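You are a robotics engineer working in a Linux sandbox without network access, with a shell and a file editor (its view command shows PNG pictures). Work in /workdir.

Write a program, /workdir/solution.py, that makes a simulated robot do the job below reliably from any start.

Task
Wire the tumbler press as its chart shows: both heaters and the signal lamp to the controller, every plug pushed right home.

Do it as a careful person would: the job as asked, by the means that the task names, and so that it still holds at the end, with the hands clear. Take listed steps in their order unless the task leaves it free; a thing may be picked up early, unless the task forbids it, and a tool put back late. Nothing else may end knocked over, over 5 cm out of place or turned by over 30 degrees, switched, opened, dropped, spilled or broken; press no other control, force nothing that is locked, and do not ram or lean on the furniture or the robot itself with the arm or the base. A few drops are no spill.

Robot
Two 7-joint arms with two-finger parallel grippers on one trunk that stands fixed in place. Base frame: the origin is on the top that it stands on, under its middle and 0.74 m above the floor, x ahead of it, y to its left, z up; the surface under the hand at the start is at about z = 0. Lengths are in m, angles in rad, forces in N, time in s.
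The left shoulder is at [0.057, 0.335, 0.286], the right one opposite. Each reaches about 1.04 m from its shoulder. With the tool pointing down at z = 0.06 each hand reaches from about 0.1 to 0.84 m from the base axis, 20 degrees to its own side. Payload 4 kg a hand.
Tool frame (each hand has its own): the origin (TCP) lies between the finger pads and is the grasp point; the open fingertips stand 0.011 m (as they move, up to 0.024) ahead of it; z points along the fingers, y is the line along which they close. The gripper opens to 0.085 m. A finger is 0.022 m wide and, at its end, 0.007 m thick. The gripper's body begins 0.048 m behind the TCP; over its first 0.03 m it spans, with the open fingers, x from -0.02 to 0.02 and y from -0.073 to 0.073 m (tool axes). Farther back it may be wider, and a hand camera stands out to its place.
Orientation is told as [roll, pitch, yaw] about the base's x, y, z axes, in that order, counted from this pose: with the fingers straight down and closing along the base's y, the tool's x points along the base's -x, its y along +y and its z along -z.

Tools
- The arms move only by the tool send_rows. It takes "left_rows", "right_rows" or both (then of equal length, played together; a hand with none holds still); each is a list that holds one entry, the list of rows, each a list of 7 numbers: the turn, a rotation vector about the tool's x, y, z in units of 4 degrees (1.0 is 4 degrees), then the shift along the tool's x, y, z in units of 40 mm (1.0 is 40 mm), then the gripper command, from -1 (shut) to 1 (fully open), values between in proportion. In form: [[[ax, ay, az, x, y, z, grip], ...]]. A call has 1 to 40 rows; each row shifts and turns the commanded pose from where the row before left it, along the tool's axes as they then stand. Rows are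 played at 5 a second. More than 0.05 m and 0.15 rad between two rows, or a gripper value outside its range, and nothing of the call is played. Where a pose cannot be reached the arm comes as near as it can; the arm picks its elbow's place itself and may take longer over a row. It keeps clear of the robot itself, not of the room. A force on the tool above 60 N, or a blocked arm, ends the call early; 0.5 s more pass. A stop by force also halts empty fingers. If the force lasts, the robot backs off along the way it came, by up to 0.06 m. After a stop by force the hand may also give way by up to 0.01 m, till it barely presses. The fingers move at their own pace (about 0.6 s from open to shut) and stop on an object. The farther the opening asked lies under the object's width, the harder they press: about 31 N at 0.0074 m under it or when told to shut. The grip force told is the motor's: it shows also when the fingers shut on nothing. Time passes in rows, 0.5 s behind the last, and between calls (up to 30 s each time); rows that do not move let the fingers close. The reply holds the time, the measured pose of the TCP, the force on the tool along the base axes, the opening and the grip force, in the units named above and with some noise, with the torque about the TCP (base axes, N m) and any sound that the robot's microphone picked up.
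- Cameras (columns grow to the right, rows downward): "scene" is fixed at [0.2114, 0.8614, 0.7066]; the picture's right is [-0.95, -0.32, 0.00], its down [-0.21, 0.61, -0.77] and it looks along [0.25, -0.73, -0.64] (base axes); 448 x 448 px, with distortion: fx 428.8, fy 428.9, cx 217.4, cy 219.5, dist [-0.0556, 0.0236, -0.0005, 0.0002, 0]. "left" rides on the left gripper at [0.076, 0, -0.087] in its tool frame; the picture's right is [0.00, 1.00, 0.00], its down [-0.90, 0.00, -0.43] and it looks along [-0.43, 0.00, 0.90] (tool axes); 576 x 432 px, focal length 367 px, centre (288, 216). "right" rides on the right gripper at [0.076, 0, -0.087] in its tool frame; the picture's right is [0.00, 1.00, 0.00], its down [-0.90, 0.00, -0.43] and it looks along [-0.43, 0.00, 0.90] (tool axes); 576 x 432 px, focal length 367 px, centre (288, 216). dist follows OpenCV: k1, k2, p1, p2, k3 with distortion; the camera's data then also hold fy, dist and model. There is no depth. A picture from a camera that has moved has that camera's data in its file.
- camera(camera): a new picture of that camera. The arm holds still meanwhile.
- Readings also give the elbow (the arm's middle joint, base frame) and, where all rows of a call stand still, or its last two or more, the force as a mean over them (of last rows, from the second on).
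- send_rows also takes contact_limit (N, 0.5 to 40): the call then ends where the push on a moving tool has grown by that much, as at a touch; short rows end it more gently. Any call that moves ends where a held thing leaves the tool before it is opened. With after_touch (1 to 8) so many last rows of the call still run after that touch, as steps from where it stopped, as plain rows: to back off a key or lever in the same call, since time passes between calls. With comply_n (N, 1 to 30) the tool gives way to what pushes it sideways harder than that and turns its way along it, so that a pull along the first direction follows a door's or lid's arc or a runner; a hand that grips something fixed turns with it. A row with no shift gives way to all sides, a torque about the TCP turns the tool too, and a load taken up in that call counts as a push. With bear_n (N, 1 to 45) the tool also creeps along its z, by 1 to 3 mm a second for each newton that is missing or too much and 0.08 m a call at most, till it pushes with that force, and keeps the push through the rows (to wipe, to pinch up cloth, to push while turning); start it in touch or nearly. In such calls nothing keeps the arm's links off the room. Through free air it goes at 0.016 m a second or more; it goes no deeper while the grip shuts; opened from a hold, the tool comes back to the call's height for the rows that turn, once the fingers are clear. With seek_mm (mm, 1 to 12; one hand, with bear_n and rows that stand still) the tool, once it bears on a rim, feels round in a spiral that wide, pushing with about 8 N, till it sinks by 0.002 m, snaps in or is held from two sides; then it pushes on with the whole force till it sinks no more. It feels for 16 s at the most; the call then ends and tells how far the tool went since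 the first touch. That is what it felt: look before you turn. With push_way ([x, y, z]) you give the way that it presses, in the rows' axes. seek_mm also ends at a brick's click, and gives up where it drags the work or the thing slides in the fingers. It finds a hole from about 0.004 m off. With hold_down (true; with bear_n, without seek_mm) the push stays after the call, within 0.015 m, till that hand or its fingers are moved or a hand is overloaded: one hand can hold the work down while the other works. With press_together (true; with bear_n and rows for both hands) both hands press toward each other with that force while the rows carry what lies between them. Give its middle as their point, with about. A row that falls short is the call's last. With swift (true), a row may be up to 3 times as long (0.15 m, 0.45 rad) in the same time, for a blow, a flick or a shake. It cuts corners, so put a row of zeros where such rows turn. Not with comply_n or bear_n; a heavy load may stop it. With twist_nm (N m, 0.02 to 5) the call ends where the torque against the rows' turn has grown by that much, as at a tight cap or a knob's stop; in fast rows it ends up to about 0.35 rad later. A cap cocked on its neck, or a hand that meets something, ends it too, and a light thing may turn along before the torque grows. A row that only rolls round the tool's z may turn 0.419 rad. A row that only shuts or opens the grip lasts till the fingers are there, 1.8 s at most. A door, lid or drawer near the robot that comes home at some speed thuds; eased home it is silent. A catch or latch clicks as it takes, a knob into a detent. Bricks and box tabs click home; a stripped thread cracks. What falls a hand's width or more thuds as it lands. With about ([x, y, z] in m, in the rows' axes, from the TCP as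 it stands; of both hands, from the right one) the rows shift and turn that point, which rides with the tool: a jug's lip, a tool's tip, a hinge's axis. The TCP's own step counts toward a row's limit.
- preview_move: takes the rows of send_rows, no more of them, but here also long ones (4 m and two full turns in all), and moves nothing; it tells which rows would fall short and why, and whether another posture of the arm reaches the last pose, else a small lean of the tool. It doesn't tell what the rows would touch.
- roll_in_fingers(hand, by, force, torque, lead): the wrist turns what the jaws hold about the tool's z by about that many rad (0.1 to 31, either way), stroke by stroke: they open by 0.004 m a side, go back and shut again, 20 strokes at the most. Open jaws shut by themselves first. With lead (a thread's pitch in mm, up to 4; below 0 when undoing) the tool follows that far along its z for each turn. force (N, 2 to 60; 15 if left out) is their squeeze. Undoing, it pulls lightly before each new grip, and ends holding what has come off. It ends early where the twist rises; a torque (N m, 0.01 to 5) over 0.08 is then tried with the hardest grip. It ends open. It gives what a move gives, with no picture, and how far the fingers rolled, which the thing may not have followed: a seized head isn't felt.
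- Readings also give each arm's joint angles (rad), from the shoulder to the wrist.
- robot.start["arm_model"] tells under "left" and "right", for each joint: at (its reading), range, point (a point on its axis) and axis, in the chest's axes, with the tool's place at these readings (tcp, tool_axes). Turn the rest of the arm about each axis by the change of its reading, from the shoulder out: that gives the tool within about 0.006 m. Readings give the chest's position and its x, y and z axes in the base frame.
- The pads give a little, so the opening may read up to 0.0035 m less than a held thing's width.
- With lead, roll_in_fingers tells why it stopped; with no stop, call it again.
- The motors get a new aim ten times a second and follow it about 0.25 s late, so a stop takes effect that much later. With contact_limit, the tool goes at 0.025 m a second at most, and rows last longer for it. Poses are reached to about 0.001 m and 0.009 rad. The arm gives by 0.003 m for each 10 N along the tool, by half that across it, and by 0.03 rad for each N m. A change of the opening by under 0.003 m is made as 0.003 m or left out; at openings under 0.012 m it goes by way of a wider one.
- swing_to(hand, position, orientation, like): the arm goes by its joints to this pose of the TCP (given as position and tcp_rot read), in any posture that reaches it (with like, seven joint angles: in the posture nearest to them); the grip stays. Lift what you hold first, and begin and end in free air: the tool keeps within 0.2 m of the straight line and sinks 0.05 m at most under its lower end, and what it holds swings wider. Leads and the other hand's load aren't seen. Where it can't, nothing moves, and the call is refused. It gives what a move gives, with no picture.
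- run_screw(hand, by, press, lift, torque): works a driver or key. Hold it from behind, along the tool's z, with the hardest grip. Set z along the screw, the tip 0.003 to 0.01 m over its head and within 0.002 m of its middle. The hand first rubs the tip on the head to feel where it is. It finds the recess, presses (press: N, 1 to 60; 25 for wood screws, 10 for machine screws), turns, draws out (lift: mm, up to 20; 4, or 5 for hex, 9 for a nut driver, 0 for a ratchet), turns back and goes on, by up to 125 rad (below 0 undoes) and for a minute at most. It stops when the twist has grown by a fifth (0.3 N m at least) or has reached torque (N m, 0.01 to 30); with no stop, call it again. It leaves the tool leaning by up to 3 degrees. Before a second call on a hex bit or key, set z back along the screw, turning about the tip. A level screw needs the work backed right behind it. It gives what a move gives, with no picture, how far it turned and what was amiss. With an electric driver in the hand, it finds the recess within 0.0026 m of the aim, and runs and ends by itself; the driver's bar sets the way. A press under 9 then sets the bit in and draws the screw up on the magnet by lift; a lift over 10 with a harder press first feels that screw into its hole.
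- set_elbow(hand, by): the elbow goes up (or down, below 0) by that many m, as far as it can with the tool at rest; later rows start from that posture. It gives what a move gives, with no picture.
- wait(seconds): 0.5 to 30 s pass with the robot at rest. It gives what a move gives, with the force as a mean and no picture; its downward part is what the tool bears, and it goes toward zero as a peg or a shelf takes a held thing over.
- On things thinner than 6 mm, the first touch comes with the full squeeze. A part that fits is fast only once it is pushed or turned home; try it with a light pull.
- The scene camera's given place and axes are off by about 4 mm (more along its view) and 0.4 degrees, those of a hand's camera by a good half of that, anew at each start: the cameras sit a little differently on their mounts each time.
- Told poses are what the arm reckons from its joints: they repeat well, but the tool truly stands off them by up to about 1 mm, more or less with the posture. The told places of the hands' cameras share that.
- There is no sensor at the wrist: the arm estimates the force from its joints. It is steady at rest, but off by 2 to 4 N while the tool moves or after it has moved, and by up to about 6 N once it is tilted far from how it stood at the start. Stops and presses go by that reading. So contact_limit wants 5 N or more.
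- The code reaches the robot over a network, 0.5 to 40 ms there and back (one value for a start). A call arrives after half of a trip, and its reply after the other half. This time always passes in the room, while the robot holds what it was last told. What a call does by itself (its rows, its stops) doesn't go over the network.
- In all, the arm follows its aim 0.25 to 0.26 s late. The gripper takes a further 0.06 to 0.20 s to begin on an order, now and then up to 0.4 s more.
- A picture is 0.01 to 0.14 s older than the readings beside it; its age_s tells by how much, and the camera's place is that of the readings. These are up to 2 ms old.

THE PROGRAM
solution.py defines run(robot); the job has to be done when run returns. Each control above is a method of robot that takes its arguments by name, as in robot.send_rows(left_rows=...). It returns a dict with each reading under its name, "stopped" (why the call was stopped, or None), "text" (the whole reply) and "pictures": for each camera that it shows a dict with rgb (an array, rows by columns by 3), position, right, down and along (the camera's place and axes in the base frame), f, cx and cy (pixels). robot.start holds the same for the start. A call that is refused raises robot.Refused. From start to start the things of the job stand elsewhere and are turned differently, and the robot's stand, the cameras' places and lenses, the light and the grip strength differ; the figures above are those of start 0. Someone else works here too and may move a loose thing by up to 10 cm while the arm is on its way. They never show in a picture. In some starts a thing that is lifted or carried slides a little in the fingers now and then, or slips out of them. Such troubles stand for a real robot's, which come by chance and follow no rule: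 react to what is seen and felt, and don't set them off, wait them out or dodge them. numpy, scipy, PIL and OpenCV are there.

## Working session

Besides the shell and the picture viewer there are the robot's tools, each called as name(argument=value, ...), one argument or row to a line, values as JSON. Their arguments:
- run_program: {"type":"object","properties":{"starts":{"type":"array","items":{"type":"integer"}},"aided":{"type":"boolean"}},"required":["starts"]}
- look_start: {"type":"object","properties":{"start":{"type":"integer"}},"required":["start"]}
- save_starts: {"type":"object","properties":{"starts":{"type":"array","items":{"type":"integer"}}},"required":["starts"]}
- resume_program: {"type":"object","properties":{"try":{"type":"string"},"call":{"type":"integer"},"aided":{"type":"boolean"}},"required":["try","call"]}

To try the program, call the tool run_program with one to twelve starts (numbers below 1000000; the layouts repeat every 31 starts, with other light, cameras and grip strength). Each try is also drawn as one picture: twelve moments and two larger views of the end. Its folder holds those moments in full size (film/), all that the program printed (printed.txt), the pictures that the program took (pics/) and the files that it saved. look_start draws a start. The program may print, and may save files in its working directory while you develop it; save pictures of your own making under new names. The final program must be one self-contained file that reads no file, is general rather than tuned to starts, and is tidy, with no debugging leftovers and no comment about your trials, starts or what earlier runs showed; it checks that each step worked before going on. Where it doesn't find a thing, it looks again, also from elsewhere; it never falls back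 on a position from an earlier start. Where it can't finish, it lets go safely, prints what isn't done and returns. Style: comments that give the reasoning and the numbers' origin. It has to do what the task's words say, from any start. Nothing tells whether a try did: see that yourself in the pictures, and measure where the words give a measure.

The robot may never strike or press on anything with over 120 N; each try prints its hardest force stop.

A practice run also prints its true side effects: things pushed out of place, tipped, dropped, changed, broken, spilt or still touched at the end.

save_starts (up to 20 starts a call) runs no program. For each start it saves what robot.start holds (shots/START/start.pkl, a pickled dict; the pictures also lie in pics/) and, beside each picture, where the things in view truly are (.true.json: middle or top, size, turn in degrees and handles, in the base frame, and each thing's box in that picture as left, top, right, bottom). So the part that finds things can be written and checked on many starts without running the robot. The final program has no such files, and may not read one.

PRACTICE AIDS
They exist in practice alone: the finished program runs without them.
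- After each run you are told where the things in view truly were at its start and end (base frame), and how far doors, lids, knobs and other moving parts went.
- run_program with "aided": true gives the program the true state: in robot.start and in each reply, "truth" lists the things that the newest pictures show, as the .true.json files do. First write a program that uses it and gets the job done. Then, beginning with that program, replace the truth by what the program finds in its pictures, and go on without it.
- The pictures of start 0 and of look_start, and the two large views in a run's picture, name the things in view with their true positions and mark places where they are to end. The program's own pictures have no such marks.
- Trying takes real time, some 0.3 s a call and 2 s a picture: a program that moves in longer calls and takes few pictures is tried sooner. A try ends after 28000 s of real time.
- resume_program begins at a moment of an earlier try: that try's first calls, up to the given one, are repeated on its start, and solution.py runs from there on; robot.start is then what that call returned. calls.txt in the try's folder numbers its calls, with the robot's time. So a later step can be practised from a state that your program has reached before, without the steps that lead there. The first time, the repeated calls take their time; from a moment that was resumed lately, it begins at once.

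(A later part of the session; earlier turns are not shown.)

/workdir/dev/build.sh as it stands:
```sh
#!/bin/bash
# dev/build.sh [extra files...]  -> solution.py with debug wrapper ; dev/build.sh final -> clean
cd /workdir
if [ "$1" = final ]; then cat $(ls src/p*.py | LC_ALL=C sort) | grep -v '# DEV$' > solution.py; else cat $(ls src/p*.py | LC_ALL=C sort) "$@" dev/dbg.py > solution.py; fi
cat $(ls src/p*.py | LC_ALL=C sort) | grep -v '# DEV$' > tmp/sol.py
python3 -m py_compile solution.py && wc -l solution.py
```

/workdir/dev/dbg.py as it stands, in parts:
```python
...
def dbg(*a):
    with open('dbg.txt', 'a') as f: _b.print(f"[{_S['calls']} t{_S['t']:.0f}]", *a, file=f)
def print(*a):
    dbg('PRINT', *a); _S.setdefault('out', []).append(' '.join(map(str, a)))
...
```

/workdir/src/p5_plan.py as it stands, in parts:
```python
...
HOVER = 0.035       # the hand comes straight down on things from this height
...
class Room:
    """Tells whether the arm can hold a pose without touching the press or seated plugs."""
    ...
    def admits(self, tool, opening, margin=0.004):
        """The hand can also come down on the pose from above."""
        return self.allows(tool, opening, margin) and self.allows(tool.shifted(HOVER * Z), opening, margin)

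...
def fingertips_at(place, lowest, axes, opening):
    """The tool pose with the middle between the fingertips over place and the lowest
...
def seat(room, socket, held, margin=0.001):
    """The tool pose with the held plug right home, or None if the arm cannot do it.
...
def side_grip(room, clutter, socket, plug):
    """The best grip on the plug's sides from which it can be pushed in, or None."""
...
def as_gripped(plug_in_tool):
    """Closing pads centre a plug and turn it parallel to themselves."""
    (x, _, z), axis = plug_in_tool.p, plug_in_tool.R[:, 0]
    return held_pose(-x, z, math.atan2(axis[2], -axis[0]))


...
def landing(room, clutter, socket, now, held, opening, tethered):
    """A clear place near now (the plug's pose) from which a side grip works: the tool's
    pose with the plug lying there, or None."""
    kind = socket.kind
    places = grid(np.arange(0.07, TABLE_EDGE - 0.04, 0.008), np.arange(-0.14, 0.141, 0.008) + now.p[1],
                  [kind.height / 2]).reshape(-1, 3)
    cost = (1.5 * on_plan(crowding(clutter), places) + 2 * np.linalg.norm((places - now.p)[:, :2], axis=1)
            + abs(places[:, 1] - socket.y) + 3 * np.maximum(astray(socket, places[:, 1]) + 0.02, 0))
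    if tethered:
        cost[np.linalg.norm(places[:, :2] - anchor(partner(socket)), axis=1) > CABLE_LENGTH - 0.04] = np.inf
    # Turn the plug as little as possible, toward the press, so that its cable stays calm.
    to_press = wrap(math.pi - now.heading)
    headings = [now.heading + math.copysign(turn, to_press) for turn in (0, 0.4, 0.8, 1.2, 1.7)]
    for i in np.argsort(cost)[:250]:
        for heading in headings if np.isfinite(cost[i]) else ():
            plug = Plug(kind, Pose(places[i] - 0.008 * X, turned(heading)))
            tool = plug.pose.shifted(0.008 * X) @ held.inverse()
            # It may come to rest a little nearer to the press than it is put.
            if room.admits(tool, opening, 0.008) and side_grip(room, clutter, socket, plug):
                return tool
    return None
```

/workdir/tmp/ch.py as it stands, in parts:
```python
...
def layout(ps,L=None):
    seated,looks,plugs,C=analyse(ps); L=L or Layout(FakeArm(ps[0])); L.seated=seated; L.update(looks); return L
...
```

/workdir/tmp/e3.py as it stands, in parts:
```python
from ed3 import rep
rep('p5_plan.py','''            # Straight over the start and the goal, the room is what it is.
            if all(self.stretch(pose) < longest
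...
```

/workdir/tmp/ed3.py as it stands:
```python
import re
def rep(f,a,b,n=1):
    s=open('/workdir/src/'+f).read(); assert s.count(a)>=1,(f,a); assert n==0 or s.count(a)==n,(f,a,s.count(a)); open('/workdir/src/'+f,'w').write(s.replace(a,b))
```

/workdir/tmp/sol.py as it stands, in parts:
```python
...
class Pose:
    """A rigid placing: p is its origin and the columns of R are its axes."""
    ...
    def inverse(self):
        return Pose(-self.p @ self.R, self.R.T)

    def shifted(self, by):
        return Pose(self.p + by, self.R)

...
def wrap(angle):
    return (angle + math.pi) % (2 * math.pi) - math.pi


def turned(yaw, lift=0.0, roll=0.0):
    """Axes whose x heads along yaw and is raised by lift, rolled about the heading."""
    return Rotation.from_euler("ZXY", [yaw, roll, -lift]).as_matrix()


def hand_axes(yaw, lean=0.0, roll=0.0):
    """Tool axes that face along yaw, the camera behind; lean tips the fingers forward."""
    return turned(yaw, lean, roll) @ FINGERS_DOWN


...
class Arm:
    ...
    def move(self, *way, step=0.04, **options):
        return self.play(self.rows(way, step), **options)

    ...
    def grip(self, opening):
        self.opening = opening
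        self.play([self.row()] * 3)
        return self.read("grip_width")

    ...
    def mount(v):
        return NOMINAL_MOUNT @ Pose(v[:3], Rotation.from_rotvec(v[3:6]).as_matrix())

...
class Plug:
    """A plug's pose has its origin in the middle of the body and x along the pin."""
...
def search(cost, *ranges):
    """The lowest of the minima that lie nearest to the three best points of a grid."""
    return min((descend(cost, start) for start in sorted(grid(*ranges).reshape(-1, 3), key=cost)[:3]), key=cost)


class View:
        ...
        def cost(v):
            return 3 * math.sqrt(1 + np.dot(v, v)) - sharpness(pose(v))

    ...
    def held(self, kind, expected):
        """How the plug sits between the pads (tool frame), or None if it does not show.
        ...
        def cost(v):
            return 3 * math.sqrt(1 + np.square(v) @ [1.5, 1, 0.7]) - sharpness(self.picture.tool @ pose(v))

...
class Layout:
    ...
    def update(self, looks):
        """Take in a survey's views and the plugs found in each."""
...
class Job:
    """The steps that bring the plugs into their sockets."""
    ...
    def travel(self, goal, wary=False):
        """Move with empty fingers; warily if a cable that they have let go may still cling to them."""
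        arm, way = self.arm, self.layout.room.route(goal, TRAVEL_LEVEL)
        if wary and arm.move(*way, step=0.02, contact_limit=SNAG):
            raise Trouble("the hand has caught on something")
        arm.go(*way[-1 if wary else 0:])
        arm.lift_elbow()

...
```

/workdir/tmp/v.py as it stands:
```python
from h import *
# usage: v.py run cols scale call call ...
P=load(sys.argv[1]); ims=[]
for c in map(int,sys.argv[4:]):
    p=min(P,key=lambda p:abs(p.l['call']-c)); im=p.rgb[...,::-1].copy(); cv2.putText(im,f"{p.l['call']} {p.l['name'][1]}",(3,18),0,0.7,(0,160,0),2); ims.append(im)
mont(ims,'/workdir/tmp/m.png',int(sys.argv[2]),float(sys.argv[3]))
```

View /workdir/tmp/m.png

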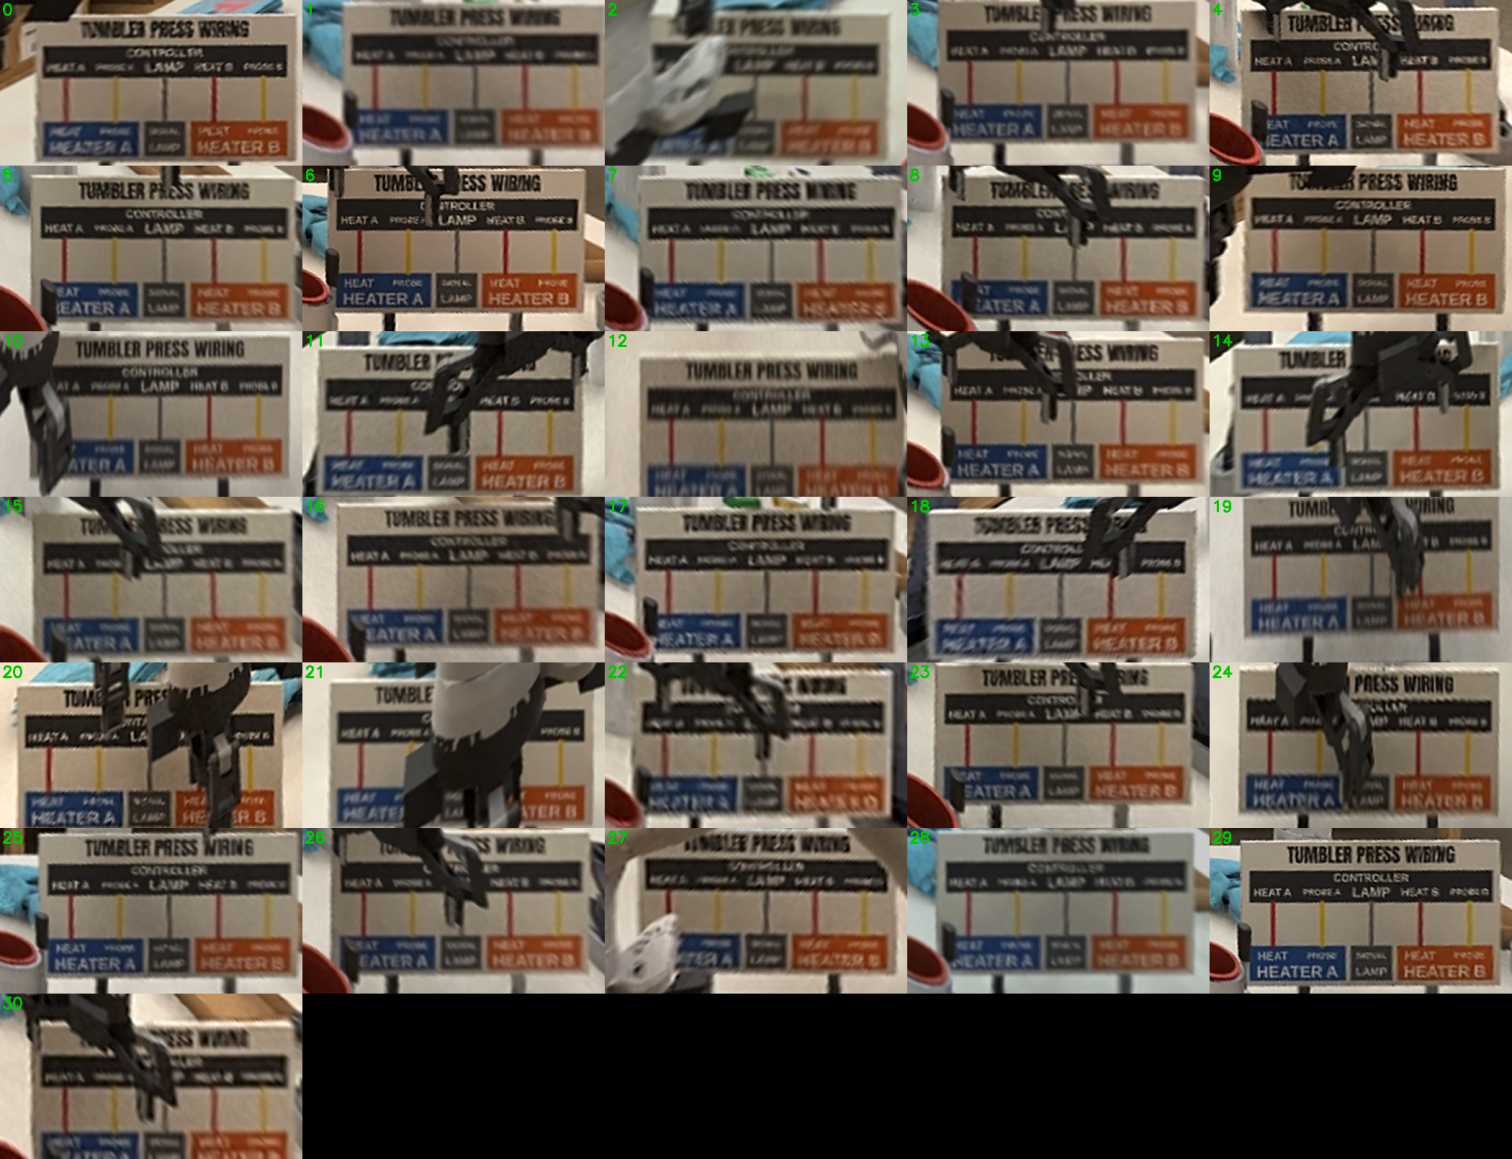

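```bash
cd /workdir; python3 - <<'E'
import glob,re,numpy as np
for f in sorted(glob.glob('/workdir/runs/02[056]*/dbg.txt')):
    o=[]
    for l in open(f):
        m=re.search(r'\[(\d+) t\d+\] in hand \[(.*)\] (\d+)',l)
        if m:
            v=np.array(m.group(2).split(),float)
            if abs(v[:2]).max()>1.8 or abs(v[2])>3 or int(m.group(3))<85: o.append((m.group(1),v.tolist(),m.group(3)))
        if 'left the tool' in l and '>>' in l: o.append(l[:5]+'LEFT')
        if 'thud' in l or 'pop' in l: o.append(l[:5]+'SOUND')
    if o: print(f[14:26],o)
E
dev/d 026_start32 200 | awk -F'[][ ]' '$2>=237 && $2<=250'; dev/d 026_start53 200 | awk -F'[][ ]' '$2>=372 && $2<=490' | grep -v "down\|width\|refind"; grep -c "gap " runs/026*/dbg.txt; grep -h "leant\|blocked\|caught" runs/026*/dbg.txt | head
```

```text
020_start11/ [('299', [-2.2, 2.2, 0.0], '142')]
020_start13/ ['[343 LEFT']
020_start15/ [('357', [-1.5, 2.0, -1.1], '123')]
025_start20/ ['[68 tLEFT']
025_start21/ ['[182 LEFT']
025_start25/ [('272', [-2.7, 2.4, -2.4], '104')]
025_start29/ [('133', [0.1, 0.8, -0.3], '84')]
026_start32/ [('247', [-6.4, 2.2, -3.2], '131')]
026_start55/ [('293', [-0.6, 1.1, -4.1], '119')]
[237 t495] plugs hA-(93,-369,-116|0.93) pA-(130,-424,-95|0.92) pA+(163,-50,87|0.77) pB+(38,388,117|0.93) lp-(197,-108,-51|0.94) lp+(165,234,79|1.04) 
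[237 t495] options lp-S0/4.1 pA+T3/6.3 pA+E5/8.3 hA-S0/9.2 lp-C5/9.3 pB+S1/9.3 lp+S0/10.5 pA+C7/10.8 pA-S0/14.6
[237 t495] ===== lp- sides 0.0
[240 t505] refind 0.81 134
[240 t505] hover [0.1978 -0.1104 0.006] -51 0.94 ('lamp', ([0.1964, -0.1081, 0.007]), -52, 84) angles [-0.8959 0.25 0.]
[244 t509] down [-0.0408 -0.5796 -0.5909] [0.1415 -0.1413 -0.2]
[245 t511] width 0.018 34.0
[247 t520] in hand [-6.4 2.2 -3.2] 131
[247 t520] staged [0.1097 -0.0006 0.0515] ('lamp', ([0.1079, 0. , 0.05]), -179, 70)
[247 t520] bad seat True 0.008157834358403362
[247 t520] PRINT controller LAMP: the plug sits badly in the fingers
[248 t521] landing [0.086 -0.0047 0.006] -180
[372 t717] plugs lp+(176,310,51|0.96) 
[372 t717] options lp+C5/12.2 lp+E5/12.6
[372 t717] ===== lp+ cable 4.6
[378 t730] pinch [0.1486 0.273 0.0235] [-0.0155 -0.0476 0.] 0.0013
[394 t760] plugs lp+(160,286,39|0.94) 
[394 t760] options lp+E5/11.8 lp+C7/13.9
[394 t760] ===== lp+ ends 5.0
[397 t768] hover [0.1604 0.2854 0.006] 40 0.94 ('lamp', ([0.1609, 0.2853, 0.006]), 40, 90) angles [-4.0108 0.1 0.]
[404 t777] landing [0.158 0.2734 0.006] 63
[418 t806] plugs lp+(150,280,41|0.91) 
[418 t806] options lp+C7/13.6 lp+E8/14.1
[418 t806] ===== lp+ cable 7.1
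[427 t822] pinch [0.1173 0.2485 0.0235] [0.0155 -0.0476 0.] 0.0017
[443 t852] plugs lp+(152,247,41|0.90) 
[443 t852] options lp+E8/13.2 lp+C10/15.2
[443 t852] ===== lp+ ends 7.5
[446 t860] hover [0.1513 0.2478 0.006] 40 0.9 ('lamp', ([0.1517, 0.2478, 0.007]), 41, 86) angles [-4.0158 0.1 0.]
[449 t865] landing [0.15 0.2444 0.006] 63
[463 t894] plugs lp+(137,252,46|0.89) 
[463 t894] options lp+E10/15.6 lp+C11/16.2
[463 t894] ===== lp+ ends 10.0
[466 t902] hover [0.1368 0.2524 0.006] 47 0.89 ('lamp', ([0.1376, 0.2521, 0.007]), 48, 87) angles [-3.8989 0.1 0.]
[469 t907] landing [0.134 0.2485 0.006] 70
[483 t935] plugs lp+(124,250,59|0.87) 
[483 t935] options lp+S0/5.4
[483 t935] ===== lp+ sides 0.0
[486 t944] hover [0.1245 0.2509 0.006] 60 0.87 ('lamp', ([0.1248, 0.2506, 0.006]), 60, 88) angles [-5.2349 0.18 -0.]
runs/026_start31/dbg.txt:0
runs/026_start32/dbg.txt:0
runs/026_start33/dbg.txt:0
runs/026_start34/dbg.txt:0
runs/026_start35/dbg.txt:0
runs/026_start36/dbg.txt:0
runs/026_start37/dbg.txt:0
runs/026_start38/dbg.txt:0
runs/026_start52/dbg.txt:0
runs/026_start53/dbg.txt:0
runs/026_start55/dbg.txt:0
runs/026_start56/dbg.txt:0
```

```bash
cd /workdir/tmp; cat > e6.py <<'E'
from ed3 import rep
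rep('p5_plan.py','''    to_press = wrap(math.pi - now.heading)
    headings = [now.heading + math.copysign(turn, to_press) for turn in (0, 0.4, 0.8, 1.2, 1.7)]
    for i in np.argsort(cost)[:250]:
        for heading in headings if np.isfinite(cost[i]) else ():
            plug = Plug(kind, Pose(places[i] - 0.008 * X, turned(heading)))
            tool = plug.pose.shifted(0.008 * X) @ held.inverse()
            # It may come to rest a little nearer to the press than it is put.
            if room.admits(tool, opening, 0.008) and side_grip(room, clutter, socket, plug):
                return tool
    return None
''','''    way = np.sign(wrap(math.pi - now.heading))
    for i in np.argsort(cost)[:250]:
        for turn in (0, 0.8, 1.2, 1.7) if np.isfinite(cost[i]) else ():
            tool = Pose(places[i], turned(now.heading + way * turn)) @ held.inverse()
            # It may come to rest a little nearer to the press, and its cable may turn it back.
            rests = (Pose(places[i] - 0.008 * X, turned(now.heading + way * kept))
                     for kept in {turn, max(turn - 0.5, 0)})
            if room.admits(tool, opening, 0.008) and all(side_grip(room, clutter, socket, Plug(kind, pose))
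                                                         for pose in rests):
                return tool
    return None
''')
E
python3 e6.py; cd ..; cat > dev/xsab.py <<'E'

# ---- sabotage (dev only)
_R = {}
_step = Job.step; _look = Job.look_in_hand; _pick = Job.pick_up
def _rng(self):
    if 'r' not in _R:
        _R['r'] = np.random.default_rng(int(abs(self.arm.mount.p[0]) * 1e7)); r = _R['r']
        _R.update(pull=int(r.integers(2, 10)), part=r.random() < 0.3, drops=set(r.integers(1, 12, 2)), moves=set(r.integers(1, 12, 2)), looks=0, picks=0)
        dbg('PRINT', 'SABOTAGE plan', {k: v for k, v in _R.items() if k != 'r'})
    return _R['r']
def step(self):
    r = _rng(self); out = _step(self); arm = self.arm
    if len(self.layout.seated) == _R['pull'] and not _R.get('pulled'):
        _R['pulled'] = True
        s = sorted(self.layout.seated, key=lambda s: s.y)[r.integers(len(self.layout.seated))]
        room = Room(arm, self.layout.seated - {s})
        for lean in (0.1, 0.25, 0.4):
            g = fingertips_at((-0.002, 0), 0.0013 - s.kind.height / 2, hand_axes(0, lean), 0.025)
            t = seat(room, s, as_gripped(g.inverse()), 0.003)
            if t: break
        try:
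            arm.grip(s.kind.width + 0.009); self.travel(t.shifted(HOVER * Z)); arm.move(t, step=0.005, contact_limit=6); arm.grip(0)
            arm.move(arm.pose.shifted((0.008 if _R['part'] else 0.035) * X), step=0.002); arm.grip(0.03); arm.move(arm.pose.shifted(0.04 * Z))
            dbg('PRINT', 'SABOTAGE pulled', s.name, _R['part'])
        except Trouble as e: dbg('PRINT', 'SABOTAGE failed', e)
    return out
def look(self, kind):
    _R['looks'] += 1
    if _R['looks'] in _R['drops']:
        if _R['r'].random() < 0.5:
            dbg('PRINT', 'SABOTAGE drop before look'); self.arm.grip(0.03); self.arm.grip(0)
        else:
            _look(self, kind); dbg('PRINT', 'SABOTAGE drop after look'); self.arm.grip(0.03); self.arm.opening = 0; return
    _look(self, kind)
def pick(self, socket, grip):
    _R['picks'] += 1
    if _R['picks'] in _R['moves']:
        p = self.layout.loose[socket]; a = _R['r'].uniform(0, 6.28); d = _R['r'].uniform(0.008, 0.04)
        dbg('PRINT', 'SABOTAGE belief moved', round(d * 1000), round(math.degrees(wrap(a - p.pose.heading))))
        q = p.pose.shifted([d * math.cos(a), d * math.sin(a), 0])
        if self.layout.room.admits(q @ grip.tool, grip.opening): self.layout.loose[socket] = Plug(p.kind, q, p.fit)
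    _pick(self, socket, grip)
Job.step = step; Job.look_in_hand = look; Job.pick_up = pick
E
dev/build.sh dev/xsab.py
```

```text
1811 solution.py
```

run_program(
  starts=[39,40,41,42,43,44,45,46,48,49],
  aided=true,
)

```text
start 39: the program ran to its end; ended at 1145 s after 641 calls; force stops 0; side effects: none; picture: runs/027_start39/film.png
truly, at the start (base frame, m): heater lead middle [0.627, -0.222, 0.004]; heater plug middle [0.758, -0.355, 0.008], turned -136.0 degrees; heater plug middle [0.497, -0.088, 0.008], turned 44.0 degrees; probe lead middle [0.7, -0.187, 0.003]; probe plug middle [0.84, -0.315, 0.006], turned -133.0 degrees; probe plug middle [0.562, -0.058, 0.006], turned 47.0 degrees; lamp lead middle [0.618, -0.019, 0.003]; lamp plug middle [0.745, -0.156, 0.006], turned -137.0 degrees; lamp plug middle [0.498, 0.125, 0.006], turned 37.0 degrees; heater lead middle [0.331, 0.11, 0.004]; heater plug middle [0.457, -0.028, 0.008], turned -138.0 degrees; heater plug middle [0.205, 0.248, 0.008], turned 42.0 degrees; probe lead middle [0.403, 0.18, 0.003]; probe plug middle [0.528, 0.039, 0.007], turned -135.0 degrees; probe plug middle [0.278, 0.322, 0.007], turned 42.0 degrees
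truly, at the end (base frame, m): heater lead middle [0.633, -0.141, 0.028]; heater plug middle [0.64, -0.275, 0.045], turned 135.0 degrees; heater plug middle [0.516, -0.15, 0.045], turned 135.0 degrees; probe lead middle [0.615, -0.123, 0.027]; probe plug middle [0.6, -0.238, 0.045], turned -45.0 degrees; probe plug middle [0.48, -0.118, 0.045], turned -45.0 degrees; lamp lead middle [0.433, 0.054, 0.025]; lamp plug middle [0.448, -0.082, 0.045], turned 135.0 degrees; lamp plug middle [0.31, 0.055, 0.045], turned 135.0 degrees; heater lead middle [0.375, 0.089, 0.03]; heater plug middle [0.414, -0.048, 0.045], turned 136.0 degrees; heater plug middle [0.23, 0.135, 0.045], turned 135.0 degrees; probe lead middle [0.339, 0.123, 0.031]; probe plug middle [0.378, -0.016, 0.045], turned 135.0 degrees; probe plug middle [0.19, 0.172, 0.045], turned 135.0 degrees
All ten plugs are home. | calls 641 t 1145.2 cpu 98

start 40: the program ran to its end; ended at 1531 s after 804 calls; force stops 0; side effects: none; picture: runs/027_start40/film.png
truly, at the start (base frame, m): heater lead middle [0.554, -0.224, 0.004]; heater plug middle [0.666, -0.373, 0.008], turned -143.0 degrees; heater plug middle [0.441, -0.075, 0.008], turned 37.0 degrees; probe lead middle [0.591, -0.117, 0.003]; probe plug middle [0.707, -0.265, 0.006], turned -142.0 degrees; probe plug middle [0.475, 0.033, 0.006], turned 38.0 degrees; lamp lead middle [0.516, 0.022, 0.003]; lamp plug middle [0.651, -0.107, 0.006], turned -134.0 degrees; lamp plug middle [0.381, 0.15, 0.006], turned 46.0 degrees; heater lead middle [0.257, 0.13, 0.005]; heater plug middle [0.376, -0.013, 0.008], turned -139.0 degrees; heater plug middle [0.135, 0.272, 0.008], turned 40.0 degrees; probe lead middle [0.298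, 0.079, 0.003]; probe plug middle [0.458, -0.021, 0.007], turned -122.0 degrees; probe plug middle [0.138, 0.18, 0.007], turned 58.0 degrees
truly, at the end (base frame, m): heater lead middle [0.598, -0.177, 0.027]; heater plug middle [0.605, -0.31, 0.045], turned 136.0 degrees; heater plug middle [0.481, -0.186, 0.045], turned 134.0 degrees; probe lead middle [0.562, -0.139, 0.026]; probe plug middle [0.565, -0.273, 0.045], turned 136.0 degrees; probe plug middle [0.445, -0.153, 0.045], turned 136.0 degrees; lamp lead middle [0.377, -0.025, 0.019]; lamp plug middle [0.412, -0.118, 0.045], turned 135.0 degrees; lamp plug middle [0.275, 0.02, 0.045], turned 135.0 degrees; heater lead middle [0.342, 0.055, 0.032]; heater plug middle [0.379, -0.084, 0.045], turned 135.0 degrees; heater plug middle [0.195, 0.1, 0.045], turned 133.0 degrees; probe lead middle [0.299, 0.083, 0.023]; probe plug middle [0.343, -0.052, 0.045], turned 134.0 degrees; probe plug middle [0.155, 0.136, 0.045], turned 134.0 degrees
All ten plugs are home. | calls 804 t 1531.1 cpu 163

start 41: the program ran to its end; ended at 1302 s after 691 calls; force stops 0; side effects: none; picture: runs/027_start41/film.png
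truly, at the start (base frame, m): heater lead middle [0.556, -0.171, 0.004]; heater plug middle [0.661, -0.325, 0.008], turned -146.0 degrees; heater plug middle [0.451, -0.017, 0.008], turned 34.0 degrees; probe lead middle [0.663, -0.106, 0.003]; probe plug middle [0.786, -0.249, 0.006], turned -139.0 degrees; probe plug middle [0.54, 0.038, 0.006], turned 41.0 degrees; lamp lead middle [0.483, 0.071, 0.003]; lamp plug middle [0.618, -0.057, 0.006], turned -134.0 degrees; lamp plug middle [0.348, 0.2, 0.006], turned 46.0 degrees; heater lead middle [0.302, 0.03, 0.004]; heater plug middle [0.443, -0.093, 0.008], turned -131.0 degrees; heater plug middle [0.161, 0.152, 0.008], turned 49.0 degrees; probe lead middle [0.324, 0.17, 0.003]; probe plug middle [0.463, 0.043, 0.007], turned -132.0 degrees; probe plug middle [0.185, 0.298, 0.007], turned 48.0 degrees
truly, at the end (base frame, m): heater lead middle [0.597, -0.176, 0.027]; heater plug middle [0.605, -0.31, 0.045], turned 135.0 degrees; heater plug middle [0.48, -0.186, 0.045], turned 136.0 degrees; probe lead middle [0.563, -0.141, 0.025]; probe plug middle [0.565, -0.274, 0.045], turned 135.0 degrees; probe plug middle [0.445, -0.153, 0.045], turned 135.0 degrees; lamp lead middle [0.398, 0.019, 0.025]; lamp plug middle [0.412, -0.118, 0.045], turned 135.0 degrees; lamp plug middle [0.275, 0.02, 0.045], turned 135.0 degrees; heater lead middle [0.34, 0.055, 0.032]; heater plug middle [0.378, -0.084, 0.045], turned 135.0 degrees; heater plug middle [0.195, 0.1, 0.045], turned 135.0 degrees; probe lead middle [0.302, 0.087, 0.027]; probe plug middle [0.343, -0.051, 0.045], turned 135.0 degrees; probe plug middle [0.155, 0.136, 0.045], turned 134.0 degrees
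All ten plugs are home. | calls 691 t 1302.0 cpu 114

start 42: the program ran to its end; ended at 1400 s after 751 calls; force stops 0; side effects: none; picture: runs/027_start42/film.png
truly, at the start (base frame, m): heater lead middle [0.277, -0.11, 0.004]; heater plug middle [0.433, -0.008, 0.008], turned -57.0 degrees; probe lead middle [0.145, -0.165, 0.003]; probe plug middle [0.001, -0.289, 0.006], turned 127.0 degrees; probe plug middle [0.283, -0.035, 0.006], turned -48.0 degrees; lamp lead middle [0.496, -0.049, 0.003]; lamp plug middle [0.349, -0.164, 0.006], turned 128.0 degrees; lamp plug middle [0.643, 0.066, 0.006], turned -52.0 degrees; heater lead middle [0.591, 0.083, 0.004]; heater plug middle [0.451, -0.038, 0.008], turned 127.0 degrees; heater plug middle [0.723, 0.215, 0.008], turned -44.0 degrees; probe lead middle [0.614, 0.208, 0.003]; probe plug middle [0.501, 0.056, 0.007], turned 144.0 degrees; probe plug middle [0.726, 0.36, 0.007], turned -36.0 degrees
truly, at the end (base frame, m): heater lead middle [0.247, -0.175, 0.028]; heater plug middle [0.114, -0.181, 0.045], turned 44.0 degrees; heater plug middle [0.238, -0.056, 0.045], turned 44.0 degrees; probe lead middle [0.279, -0.14, 0.024]; probe plug middle [0.151, -0.141, 0.045], turned 45.0 degrees; probe plug middle [0.271, -0.02, 0.045], turned 46.0 degrees; lamp lead middle [0.443, 0.026, 0.025]; lamp plug middle [0.306, 0.012, 0.045], turned 45.0 degrees; lamp plug middle [0.444, 0.149, 0.045], turned 45.0 degrees; heater lead middle [0.479, 0.084, 0.031]; heater plug middle [0.34, 0.046, 0.045], turned 46.0 degrees; heater plug middle [0.524, 0.229, 0.045], turned 45.0 degrees; probe lead middle [0.512, 0.122, 0.029]; probe plug middle [0.373, 0.081, 0.045], turned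 46.0 degrees; probe plug middle [0.561, 0.269, 0.045], turned 45.0 degrees
All ten plugs are home. | calls 751 t 1399.5 cpu 138

start 43: the program ran to its end; ended at 1383 s after 725 calls; force stops 0; side effects: none; picture: runs/027_start43/film.png
truly, at the start (base frame, m): heater lead middle [0.217, -0.108, 0.004]; heater plug middle [0.074, -0.229, 0.008], turned 130.0 degrees; heater plug middle [0.359, 0.012, 0.008], turned -50.0 degrees; probe lead middle [0.322, -0.154, 0.004]; probe plug middle [0.209, -0.305, 0.006], turned 142.0 degrees; probe plug middle [0.438, -0.004, 0.006], turned -43.0 degrees; lamp lead middle [0.444, -0.055, 0.003]; lamp plug middle [0.311, -0.181, 0.006], turned 141.0 degrees; lamp plug middle [0.584, 0.066, 0.006], turned -48.0 degrees; heater lead middle [0.543, 0.198, 0.004]; heater plug middle [0.423, 0.055, 0.008], turned 141.0 degrees; heater plug middle [0.677, 0.323, 0.008], turned -55.0 degrees; probe lead middle [0.644, 0.331, 0.003]; probe plug middle [0.511, 0.196, 0.007], turned 134.0 degrees; probe plug middle [0.774, 0.467, 0.007], turned -44.0 degrees
truly, at the end (base frame, m): heater lead middle [0.319, -0.102, 0.027]; heater plug middle [0.185, -0.11, 0.045], turned 45.0 degrees; heater plug middle [0.31, 0.015, 0.045], turned 46.0 degrees; probe lead middle [0.354, -0.07, 0.026]; probe plug middle [0.221, -0.07, 0.045], turned 45.0 degrees; probe plug middle [0.342, 0.05, 0.045], turned 45.0 degrees; lamp lead middle [0.508, 0.089, 0.025]; lamp plug middle [0.377, 0.082, 0.045], turned 44.0 degrees; lamp plug middle [0.515, 0.22, 0.045], turned 45.0 degrees; heater lead middle [0.548, 0.155, 0.027]; heater plug middle [0.411, 0.116, 0.045], turned 45.0 degrees; heater plug middle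 [0.595, 0.3, 0.045], turned 43.0 degrees; probe lead middle [0.586, 0.194, 0.029]; probe plug middle [0.443, 0.152, 0.045], turned 45.0 degrees; probe plug middle [0.632, 0.34, 0.045], turned 45.0 degrees
All ten plugs are home. | calls 725 t 1383.2 cpu 121

start 44: the program ran to its end; ended at 1552 s after 827 calls; force stops 0; side effects: none; picture: runs/027_start44/film.png
truly, at the start (base frame, m): heater lead middle [0.512, -0.175, 0.004]; heater plug middle [0.661, -0.287, 0.008], turned -126.0 degrees; heater plug middle [0.368, -0.054, 0.008], turned 47.0 degrees; probe lead middle [0.629, -0.284, 0.003]; probe plug middle [0.758, -0.422, 0.006], turned -137.0 degrees; probe plug middle [0.501, -0.145, 0.006], turned 43.0 degrees; lamp lead middle [0.48, 0.02, 0.003]; lamp plug middle [0.639, -0.077, 0.006], turned -121.0 degrees; lamp plug middle [0.321, 0.117, 0.006], turned 59.0 degrees; heater lead middle [0.275, 0.089, 0.004]; heater plug middle [0.418, -0.031, 0.008], turned -130.0 degrees; heater plug middle [0.132, 0.209, 0.008], turned 50.0 degrees; probe lead middle [0.418, 0.123, 0.003]; probe plug middle [0.57, 0.011, 0.007], turned -126.0 degrees; probe plug middle [0.265, 0.235, 0.007], turned 54.0 degrees
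truly, at the end (base frame, m): heater lead middle [0.552, -0.178, 0.04]; heater plug middle [0.604, -0.31, 0.045], turned 136.0 degrees; heater plug middle [0.481, -0.186, 0.045], turned 133.0 degrees; probe lead middle [0.56, -0.194, 0.024]; probe plug middle [0.565, -0.274, 0.045], turned 135.0 degrees; probe plug middle [0.445, -0.153, 0.045], turned -46.0 degrees; lamp lead middle [0.4, 0.016, 0.023]; lamp plug middle [0.413, -0.118, 0.045], turned 135.0 degrees; lamp plug middle [0.275, 0.02, 0.045], turned 135.0 degrees; heater lead middle [0.34, 0.055, 0.031]; heater plug middle [0.378, -0.084, 0.045], turned 135.0 degrees; heater plug middle [0.195, 0.1, 0.045], turned 135.0 degrees; probe lead middle [0.305, 0.089, 0.034]; probe plug middle [0.343, -0.052, 0.045], turned 135.0 degrees; probe plug middle [0.155, 0.136, 0.045], turned 134.0 degrees
All ten plugs are home. | calls 827 t 1551.6 cpu 138

start 45: the program ran to its end; ended at 1305 s after 699 calls; force stops 0; side effects: none; picture: runs/027_start45/film.png
truly, at the start (base frame, m): heater lead middle [0.291, -0.188, 0.004]; heater plug middle [0.226, -0.36, 0.008], turned 167.0 degrees; heater plug middle [0.395, -0.032, 0.008], turned -40.0 degrees; probe lead middle [0.22, -0.23, 0.003]; probe plug middle [0.112, -0.385, 0.006], turned 149.0 degrees; probe plug middle [0.327, -0.075, 0.006], turned -38.0 degrees; lamp lead middle [0.464, -0.152, 0.003]; lamp plug middle [0.348, -0.298, 0.006], turned 141.0 degrees; lamp plug middle [0.58, -0.006, 0.006], turned -39.0 degrees; heater lead middle [0.586, 0.059, 0.004]; heater plug middle [0.434, -0.05, 0.008], turned 126.0 degrees; heater plug middle [0.737, 0.167, 0.008], turned -54.0 degrees; probe lead middle [0.664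, 0.225, 0.003]; probe plug middle [0.568, 0.063, 0.007], turned 149.0 degrees; probe plug middle [0.76, 0.388, 0.007], turned -31.0 degrees
truly, at the end (base frame, m): heater lead middle [0.318, -0.173, 0.026]; heater plug middle [0.185, -0.181, 0.045], turned 45.0 degrees; heater plug middle [0.309, -0.056, 0.045], turned 46.0 degrees; probe lead middle [0.354, -0.14, 0.024]; probe plug middle [0.221, -0.141, 0.045], turned 45.0 degrees; probe plug middle [0.342, -0.02, 0.045], turned 46.0 degrees; lamp lead middle [0.515, 0.041, 0.028]; lamp plug middle [0.377, 0.011, 0.045], turned 45.0 degrees; lamp plug middle [0.515, 0.149, 0.045], turned 45.0 degrees; heater lead middle [0.549, 0.082, 0.032]; heater plug middle [0.411, 0.046, 0.045], turned 45.0 degrees; heater plug middle [0.595, 0.229, 0.045], turned 43.0 degrees; probe lead middle [0.581, 0.124, 0.024]; probe plug middle [0.443, 0.081, 0.045], turned 45.0 degrees; probe plug middle [0.631, 0.269, 0.045], turned 44.0 degrees
All ten plugs are home. | calls 699 t 1305.4 cpu 120

start 46: the program ran to its end; ended at 1748 s after 877 calls; force stops 0; side effects: none; picture: runs/027_start46/film.png
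truly, at the start (base frame, m): heater lead middle [0.622, -0.164, 0.004]; heater plug middle [0.771, -0.274, 0.008], turned -123.0 degrees; heater plug middle [0.489, -0.031, 0.008], turned 39.0 degrees; probe lead middle [0.662, -0.132, 0.003]; probe plug middle [0.816, -0.242, 0.006], turned -125.0 degrees; probe plug middle [0.519, -0.007, 0.006], turned 44.0 degrees; lamp lead middle [0.425, -0.035, 0.003]; lamp plug middle [0.575, -0.147, 0.006], turned -126.0 degrees; lamp plug middle [0.276, 0.076, 0.006], turned 54.0 degrees; heater lead middle [0.247, 0.133, 0.004]; heater plug middle [0.393, 0.018, 0.008], turned -128.0 degrees; heater plug middle [0.1, 0.249, 0.008], turned 52.0 degrees; probe lead middle [0.293, 0.186, 0.003]; probe plug middle [0.446, 0.076, 0.007], turned -126.0 degrees; probe plug middle [0.139, 0.297, 0.007], turned 54.0 degrees
truly, at the end (base frame, m): heater lead middle [0.598, -0.177, 0.027]; heater plug middle [0.605, -0.31, 0.045], turned 135.0 degrees; heater plug middle [0.48, -0.186, 0.045], turned 135.0 degrees; probe lead middle [0.564, -0.141, 0.025]; probe plug middle [0.565, -0.274, 0.045], turned 135.0 degrees; probe plug middle [0.445, -0.154, 0.045], turned 134.0 degrees; lamp lead middle [0.398, 0.017, 0.022]; lamp plug middle [0.412, -0.118, 0.045], turned 135.0 degrees; lamp plug middle [0.275, 0.02, 0.045], turned 134.0 degrees; heater lead middle [0.341, 0.054, 0.03]; heater plug middle [0.378, -0.084, 0.045], turned 136.0 degrees; heater plug middle [0.195, 0.1, 0.045], turned 134.0 degrees; probe lead middle [0.304, 0.089, 0.032]; probe plug middle [0.343, -0.051, 0.045], turned 135.0 degrees; probe plug middle [0.155, 0.136, 0.045], turned 134.0 degrees
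All ten plugs are home. | calls 877 t 1748.3 cpu 163

start 48: the program ran to its end; ended at 1473 s after 768 calls; force stops 0; side effects: none; picture: runs/027_start48/film.png
truly, at the start (base frame, m): heater lead middle [0.598, -0.168, 0.004]; heater plug middle [0.749, -0.278, 0.008], turned -126.0 degrees; heater plug middle [0.447, -0.058, 0.008], turned 54.0 degrees; probe lead middle [0.715, -0.192, 0.003]; probe plug middle [0.843, -0.33, 0.006], turned -137.0 degrees; probe plug middle [0.587, -0.053, 0.006], turned 43.0 degrees; lamp lead middle [0.509, 0.076, 0.003]; lamp plug middle [0.638, -0.059, 0.006], turned -136.0 degrees; lamp plug middle [0.38, 0.211, 0.006], turned 44.0 degrees; heater lead middle [0.37, 0.126, 0.004]; heater plug middle [0.497, -0.01, 0.008], turned -138.0 degrees; heater plug middle [0.244, 0.263, 0.008], turned 42.0 degrees; probe lead middle [0.302, 0.195, 0.003]; probe plug middle [0.435, 0.062, 0.006], turned -136.0 degrees; probe plug middle [0.166, 0.326, 0.007], turned 46.0 degrees
truly, at the end (base frame, m): heater lead middle [0.669, -0.178, 0.025]; heater plug middle [0.675, -0.31, 0.045], turned 136.0 degrees; heater plug middle [0.551, -0.186, 0.045], turned 134.0 degrees; probe lead middle [0.635, -0.141, 0.025]; probe plug middle [0.636, -0.274, 0.045], turned 135.0 degrees; probe plug middle [0.515, -0.153, 0.045], turned 136.0 degrees; lamp lead middle [0.467, 0.02, 0.025]; lamp plug middle [0.483, -0.117, 0.045], turned 136.0 degrees; lamp plug middle [0.346, 0.02, 0.045], turned 134.0 degrees; heater lead middle [0.411, 0.055, 0.03]; heater plug middle [0.449, -0.084, 0.045], turned 135.0 degrees; heater plug middle [0.265, 0.1, 0.045], turned 135.0 degrees; probe lead middle [0.368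, 0.097, 0.033]; probe plug middle [0.414, -0.052, 0.045], turned -45.0 degrees; probe plug middle [0.226, 0.136, 0.045], turned -46.0 degrees
All ten plugs are home. | calls 768 t 1472.8 cpu 135

start 49: the program ran to its end; ended at 1299 s after 693 calls; force stops 0; side effects: none; picture: runs/027_start49/film.png
truly, at the start (base frame, m): heater lead middle [0.251, -0.088, 0.004]; heater plug middle [0.087, -0.178, 0.008], turned 119.0 degrees; heater plug middle [0.415, 0.001, 0.008], turned -61.0 degrees; probe lead middle [0.334, -0.176, 0.003]; probe plug middle [0.22, -0.326, 0.006], turned 143.0 degrees; probe plug middle [0.449, -0.026, 0.006], turned -37.0 degrees; lamp lead middle [0.574, 0.026, 0.003]; lamp plug middle [0.459, -0.121, 0.006], turned 142.0 degrees; lamp plug middle [0.689, 0.173, 0.006], turned -38.0 degrees; heater lead middle [0.639, 0.182, 0.006]; heater plug middle [0.522, 0.036, 0.008], turned 141.0 degrees; heater plug middle [0.755, 0.329, 0.008], turned -36.0 degrees; probe lead middle [0.687, 0.28, 0.003]; probe plug middle [0.579, 0.131, 0.006], turned 138.0 degrees; probe plug middle [0.787, 0.437, 0.007], turned -34.0 degrees
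truly, at the end (base frame, m): heater lead middle [0.318, -0.103, 0.026]; heater plug middle [0.185, -0.11, 0.045], turned 45.0 degrees; heater plug middle [0.309, 0.015, 0.045], turned 45.0 degrees; probe lead middle [0.355, -0.068, 0.025]; probe plug middle [0.221, -0.07, 0.045], turned 46.0 degrees; probe plug middle [0.342, 0.05, 0.045], turned 46.0 degrees; lamp lead middle [0.514, 0.097, 0.025]; lamp plug middle [0.377, 0.082, 0.045], turned 45.0 degrees; lamp plug middle [0.515, 0.22, 0.045], turned 45.0 degrees; heater lead middle [0.549, 0.154, 0.032]; heater plug middle [0.411, 0.116, 0.045], turned 45.0 degrees; heater plug middle [0.595, 0.3, 0.045], turned 45.0 degrees; probe lead middle [0.583, 0.193, 0.029]; probe plug middle [0.444, 0.152, 0.045], turned 46.0 degrees; probe plug middle [0.632, 0.34, 0.045], turned 46.0 degrees
All ten plugs are home. | calls 693 t 1298.7 cpu 114
```

```bash
cd /workdir; for d in runs/027*; do echo $d; grep -h "PRINT\|>>" $d/dbg.txt | grep -v "set_elbow\|SABOTAGE plan\|All ten" | sed 's/ t[0-9]*\] PRINT//; s/controller/c/; s/heater/h/; s/SABOTAGE/**/; s/; the commanded.*//; s/stopped in row//' | cut -c1-110 | tr '\n' '|'; echo; done
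```

```text
runs/027_start39
[62 ** belief moved 14 172|[210 ** pulled lamp SIGNAL True|[293 ** drop before look|[296 h B PROBE: the plug does not show in the fingers|[344 ** belief moved 31 52|[347 h A HEAT: the plug is not where it was seen|[366 ** drop before look|[369 h B PROBE: the plug does not show in the fingers|
runs/027_start40
[81 ** drop before look|[84 c PROBE A: the plug does not show in the fingers|[128 ** belief moved 29 34|[130 lamp SIGNAL: the plug is not where it was seen|[150 ** drop before look|[153 c HEAT B: the plug does not show in the fingers|[265 ** belief moved 22 108|[267 c HEAT B: the plug is not where it was seen|[497 t1023]    >> send_rows ['heard: pop']|[499 ** pulled lamp SIGNAL False|[516 lamp SIGNAL: the plug has come out|
runs/027_start41
[61 ** belief moved 12 -150|[86 t165]    >> send_rows ['heard: pop']|[88 ** pulled c PROBE B False|[104 c PROBE B: the plug has come out|[158 ** drop before look|[161 c PROBE B: the plug does not show in the fingers|[221 ** belief moved 39 -115|[300 c PROBE B: the fingers closed to 0.0 mm|[421 ** drop before look|[424 lamp SIGNAL: the plug does not show in the fingers|
runs/027_start42
[122 t243]    >> send_rows [' 1 (left hand): the held thing left the tool|[122 c PROBE A: carrying ended early:  1 (left hand): the held thing left the tool|[329 ** belief moved 14 85|[331 c PROBE A: the plug is not where it was seen|[344 ** belief moved 23 51|[346 c HEAT A: the plug is not where it was seen|[451 t898]    >> send_rows ['heard: pop']|[453 ** pulled c HEAT A False|[468 c HEAT A: the plug has come out|[569 ** drop after look|[571 h A HEAT: carrying ended early: the plug has slipped out|
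runs/027_start43
[117 ** belief moved 13 143|[151 ** belief moved 35 -149|[153 h B HEAT: the plug is not where it was seen|[213 t421]    >> send_rows ['heard: pop']|[215 ** pulled c HEAT A False|[230 c HEAT A: the plug has come out|[410 ** drop after look|[412 c LAMP: carrying ended early: the plug has slipped out|[501 ** drop after look|[503 h A HEAT: carrying ended early: the plug has slipped out|
runs/027_start44
[85 ** drop before look|[88 lamp SIGNAL: the plug does not show in the fingers|[102 ** belief moved 18 -73|[104 c LAMP: the plug is not where it was seen|[212 t439]    >> send_rows ['heard: pop']|[214 ** pulled c HEAT A False|[230 c HEAT A: the plug has come out|[276 ** drop before look|[279 lamp SIGNAL: the plug does not show in the fingers|[384 ** belief moved 39 -56|[386 h B PROBE: the plug is not where it was seen|[512 c PROBE A: the plug does not go right home|[562 c PROBE A: the plug does not go right home|[590 c PROBE A: the plug does not go right home|
runs/027_start45
[28 ** belief moved 25 115|[30 c HEAT B: the plug is not where it was seen|[50 ** drop after look|[52 c HEAT A: carrying ended early: the plug has slipped out|[99 ** belief moved 15 157|[138 c PROBE B: a finger has come down on something|[305 ** drop before look|[308 c PROBE A: the plug does not show in the fingers|[396 t794]    >> send_rows ['heard: pop']|[398 ** pulled c PROBE A False|[413 c PROBE A: the plug has come out|
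runs/027_start46
[35 ** drop after look|[37 c HEAT B: carrying ended early: the plug has slipped out|[71 ** belief moved 31 -64|[73 c HEAT B: the plug is not where it was seen|[279 lamp SIGNAL: the plug is not where it was seen|[350 t740]    >> send_rows ['heard: pop']|[352 ** pulled c LAMP False|[367 c LAMP: the plug has come out|[382 c LAMP: the cable is not where it was seen|[397 c LAMP: the cable is not where it was seen|[410 ** belief moved 16 45|[412 lamp SIGNAL: the plug is not where it was seen|[454 ** drop after look|[456 h A HEAT: carrying ended early: the plug has slipped out|[506 c LAMP: the cable is not where it was seen|[640 c LAMP: the cable is not where it was seen|
runs/027_start48
[28 ** belief moved 29 13|[30 c PROBE A: the plug is not where it was seen|[120 t255]    >> send_rows ['heard: pop']|[122 ** pulled c HEAT A False|[137 c HEAT A: the plug has come out|[235 ** belief moved 19 -7|[237 c PROBE B: the plug is not where it was seen|[293 ** drop before look|[296 lamp SIGNAL: the plug does not show in the fingers|[317 ** drop after look|[318 lamp SIGNAL: the plug sits badly in the fingers|
runs/027_start49
[36 ** drop after look|[38 c HEAT A: carrying ended early: the plug has slipped out|[238 ** belief moved 26 -136|[240 c PROBE B: the plug is not where it was seen|[286 ** belief moved 30 -59|[289 h B HEAT: the plug is not where it was seen|[382 t760]    >> send_rows ['heard: pop']|[384 ** pulled c LAMP False|[401 c LAMP: the plug has come out|[480 ** drop after look|[482 h B HEAT: carrying ended early: the plug has slipped out|
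```

```bash
cd /workdir; dev/d 027_start44 200 | awk -F'[][ ]' '$2>=455 && $2<=625' | grep -v "down\|width\|options" | head -60; cd tmp; python3 v.py 027_start46 4 0.62 279 382 397 506 640 357 359 361; cp m.png m46.png; python3 ch.py 027_start44:13:14:15:16:17:18 >/dev/null
```

```text
[464 t927] plugs hA-(93,-365,-122|0.93) pA+(87,-120,100|0.84) pB+(161,345,107|0.85) 
[464 t927] ===== pA+ sides 0.0
[467 t935] refind 0.91 141
[467 t935] hover [0.0872 -0.1197 0.0063] 100 0.84 ('prob', ([0.0863, -0.1181, 0.007]), -80, 90) angles [-4.5445 0.1 0.]
[472 t946] in hand [-0. -0.6 0.2] 107
[472 t946] staged [0.0973 -0.0472 0.0492] ('prob', ([0.0972, -0.0482, 0.05]), -16, 85)
[475 t952] feel 5 went 5.9 True [-0.3 -0.6]
[476 t954] feel 12 went 7.2 True [0. 0.2]
[484 t962] push 7.6:5 7.3:11 6.9:15 6.3:19 5.3:21 5.1:25 5.0:29 4.9:31 [31. 1.4 -0.7] [-48. 64.5]
[486 t962] in hand [0.5 0.9 2.1] 66
[486 t962] staged [0.0135 -0.048 0.0455] ('prob', ([0.0137, -0.0492, 0.045]), 0, 90)
[498 t991] plugs hA-(197,-115,-50|0.95) pB+(161,344,107|0.85) 
[498 t991] gap controller PROBE A 3.0 0.92 34
[498 t991] ===== pA+ rear 0
[504 t1005] feel 8 went 12.7 True [-0.2 0.9]
[511 t1012] push 3.0:6 2.7:13 2.8:16 2.7:19 2.5:24 0.9:26 0.8:30 [29.6 0.2 0.2] [-48.4 67.2]
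[512 t1013] pressed to [3.181 -0.0108 1.6791]
[512 t1013] PRINT controller PROBE A: the plug does not go right home
[524 t1041] plugs hA-(199,-117,-55|0.98) pB+(161,344,107|0.85) 
[524 t1041] gap controller PROBE A 5.0 0.93 56
[524 t1041] ===== pA+ rear 0
[529 t1054] feel 8 went 12.0 True [-0.1 1.3]
[536 t1061] push 4.2:8 4.0:10 3.4:12 3.0:17 2.5:21 1.4:25 0.9:27! [27.3 -0.8 -1.2] [-48.7 66.4]
[537 t1062] pressed to [2.4722 -0.4322 0.4791]
[549 t1090] plugs hA-(199,-115,-52|0.96) pB+(162,344,107|0.87) 
[549 t1090] gap controller PROBE A 3.0 0.91 44
[549 t1090] ===== pA+ rear 0
[554 t1103] feel 8 went 13.2 True [-0.2 0.6]
[561 t1110] push 2.5:8 2.5:14 2.3:17 1.3:17 1.1:24 1.0:27 -0.0:29 [28.6 -2.7 -1.1] [-47.6 66.8]
[562 t1110] pressed to [3.2531 0.3425 1.9791]
[562 t1110] PRINT controller PROBE A: the plug does not go right home
[574 t1139] plugs hA-(199,-115,-52|0.96) pB+(161,345,107|0.85) 
[574 t1139] ===== pA+ rear 0
[579 t1152] feel 8 went 11.7 True [0.2 0.9]
[589 t1161] push 3.8:8 3.2:12 3.0:15 2.5:18 1.7:23 0.8:25 0.7:27 0.5:29 0.5:28 0.5:28 [28.3 -3.5 -3.4] [-47.9 66.7]
[590 t1162] pressed to [2.1865 -1.1381 0.5791]
[590 t1162] PRINT controller PROBE A: the plug does not go right home
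[602 t1191] plugs hA-(199,-115,-58|0.97) pB+(161,344,107|0.86) 
[602 t1191] ===== hA- sides 0.0
[605 t1200] refind 0.92 174
[605 t1200] hover [0.1994 -0.1148 0.0077] -59 0.97 ('heat', ([0.1994, -0.1172, 0.008]), -58, 90) angles [-1.0223 0.1 0.]
[611 t1216] in hand [0.1 0.2 1.2] 116
[611 t1216] staged [0.0998 -0.2752 0.0493] ('heat', ([0.0998, -0.2766, 0.05]), -175, 86)
[617 t1226] feel 5 went 5.7 True [0.7 -0.6]
[618 t1227] feel 12 went 4.1 True [-0.3 0.1]
[623 t1232] push 7.4:7 7.3:11 6.3:17 2.7:12! 2.4:18 [17.9 -3. -4.3] [-278.4 61.7]
```

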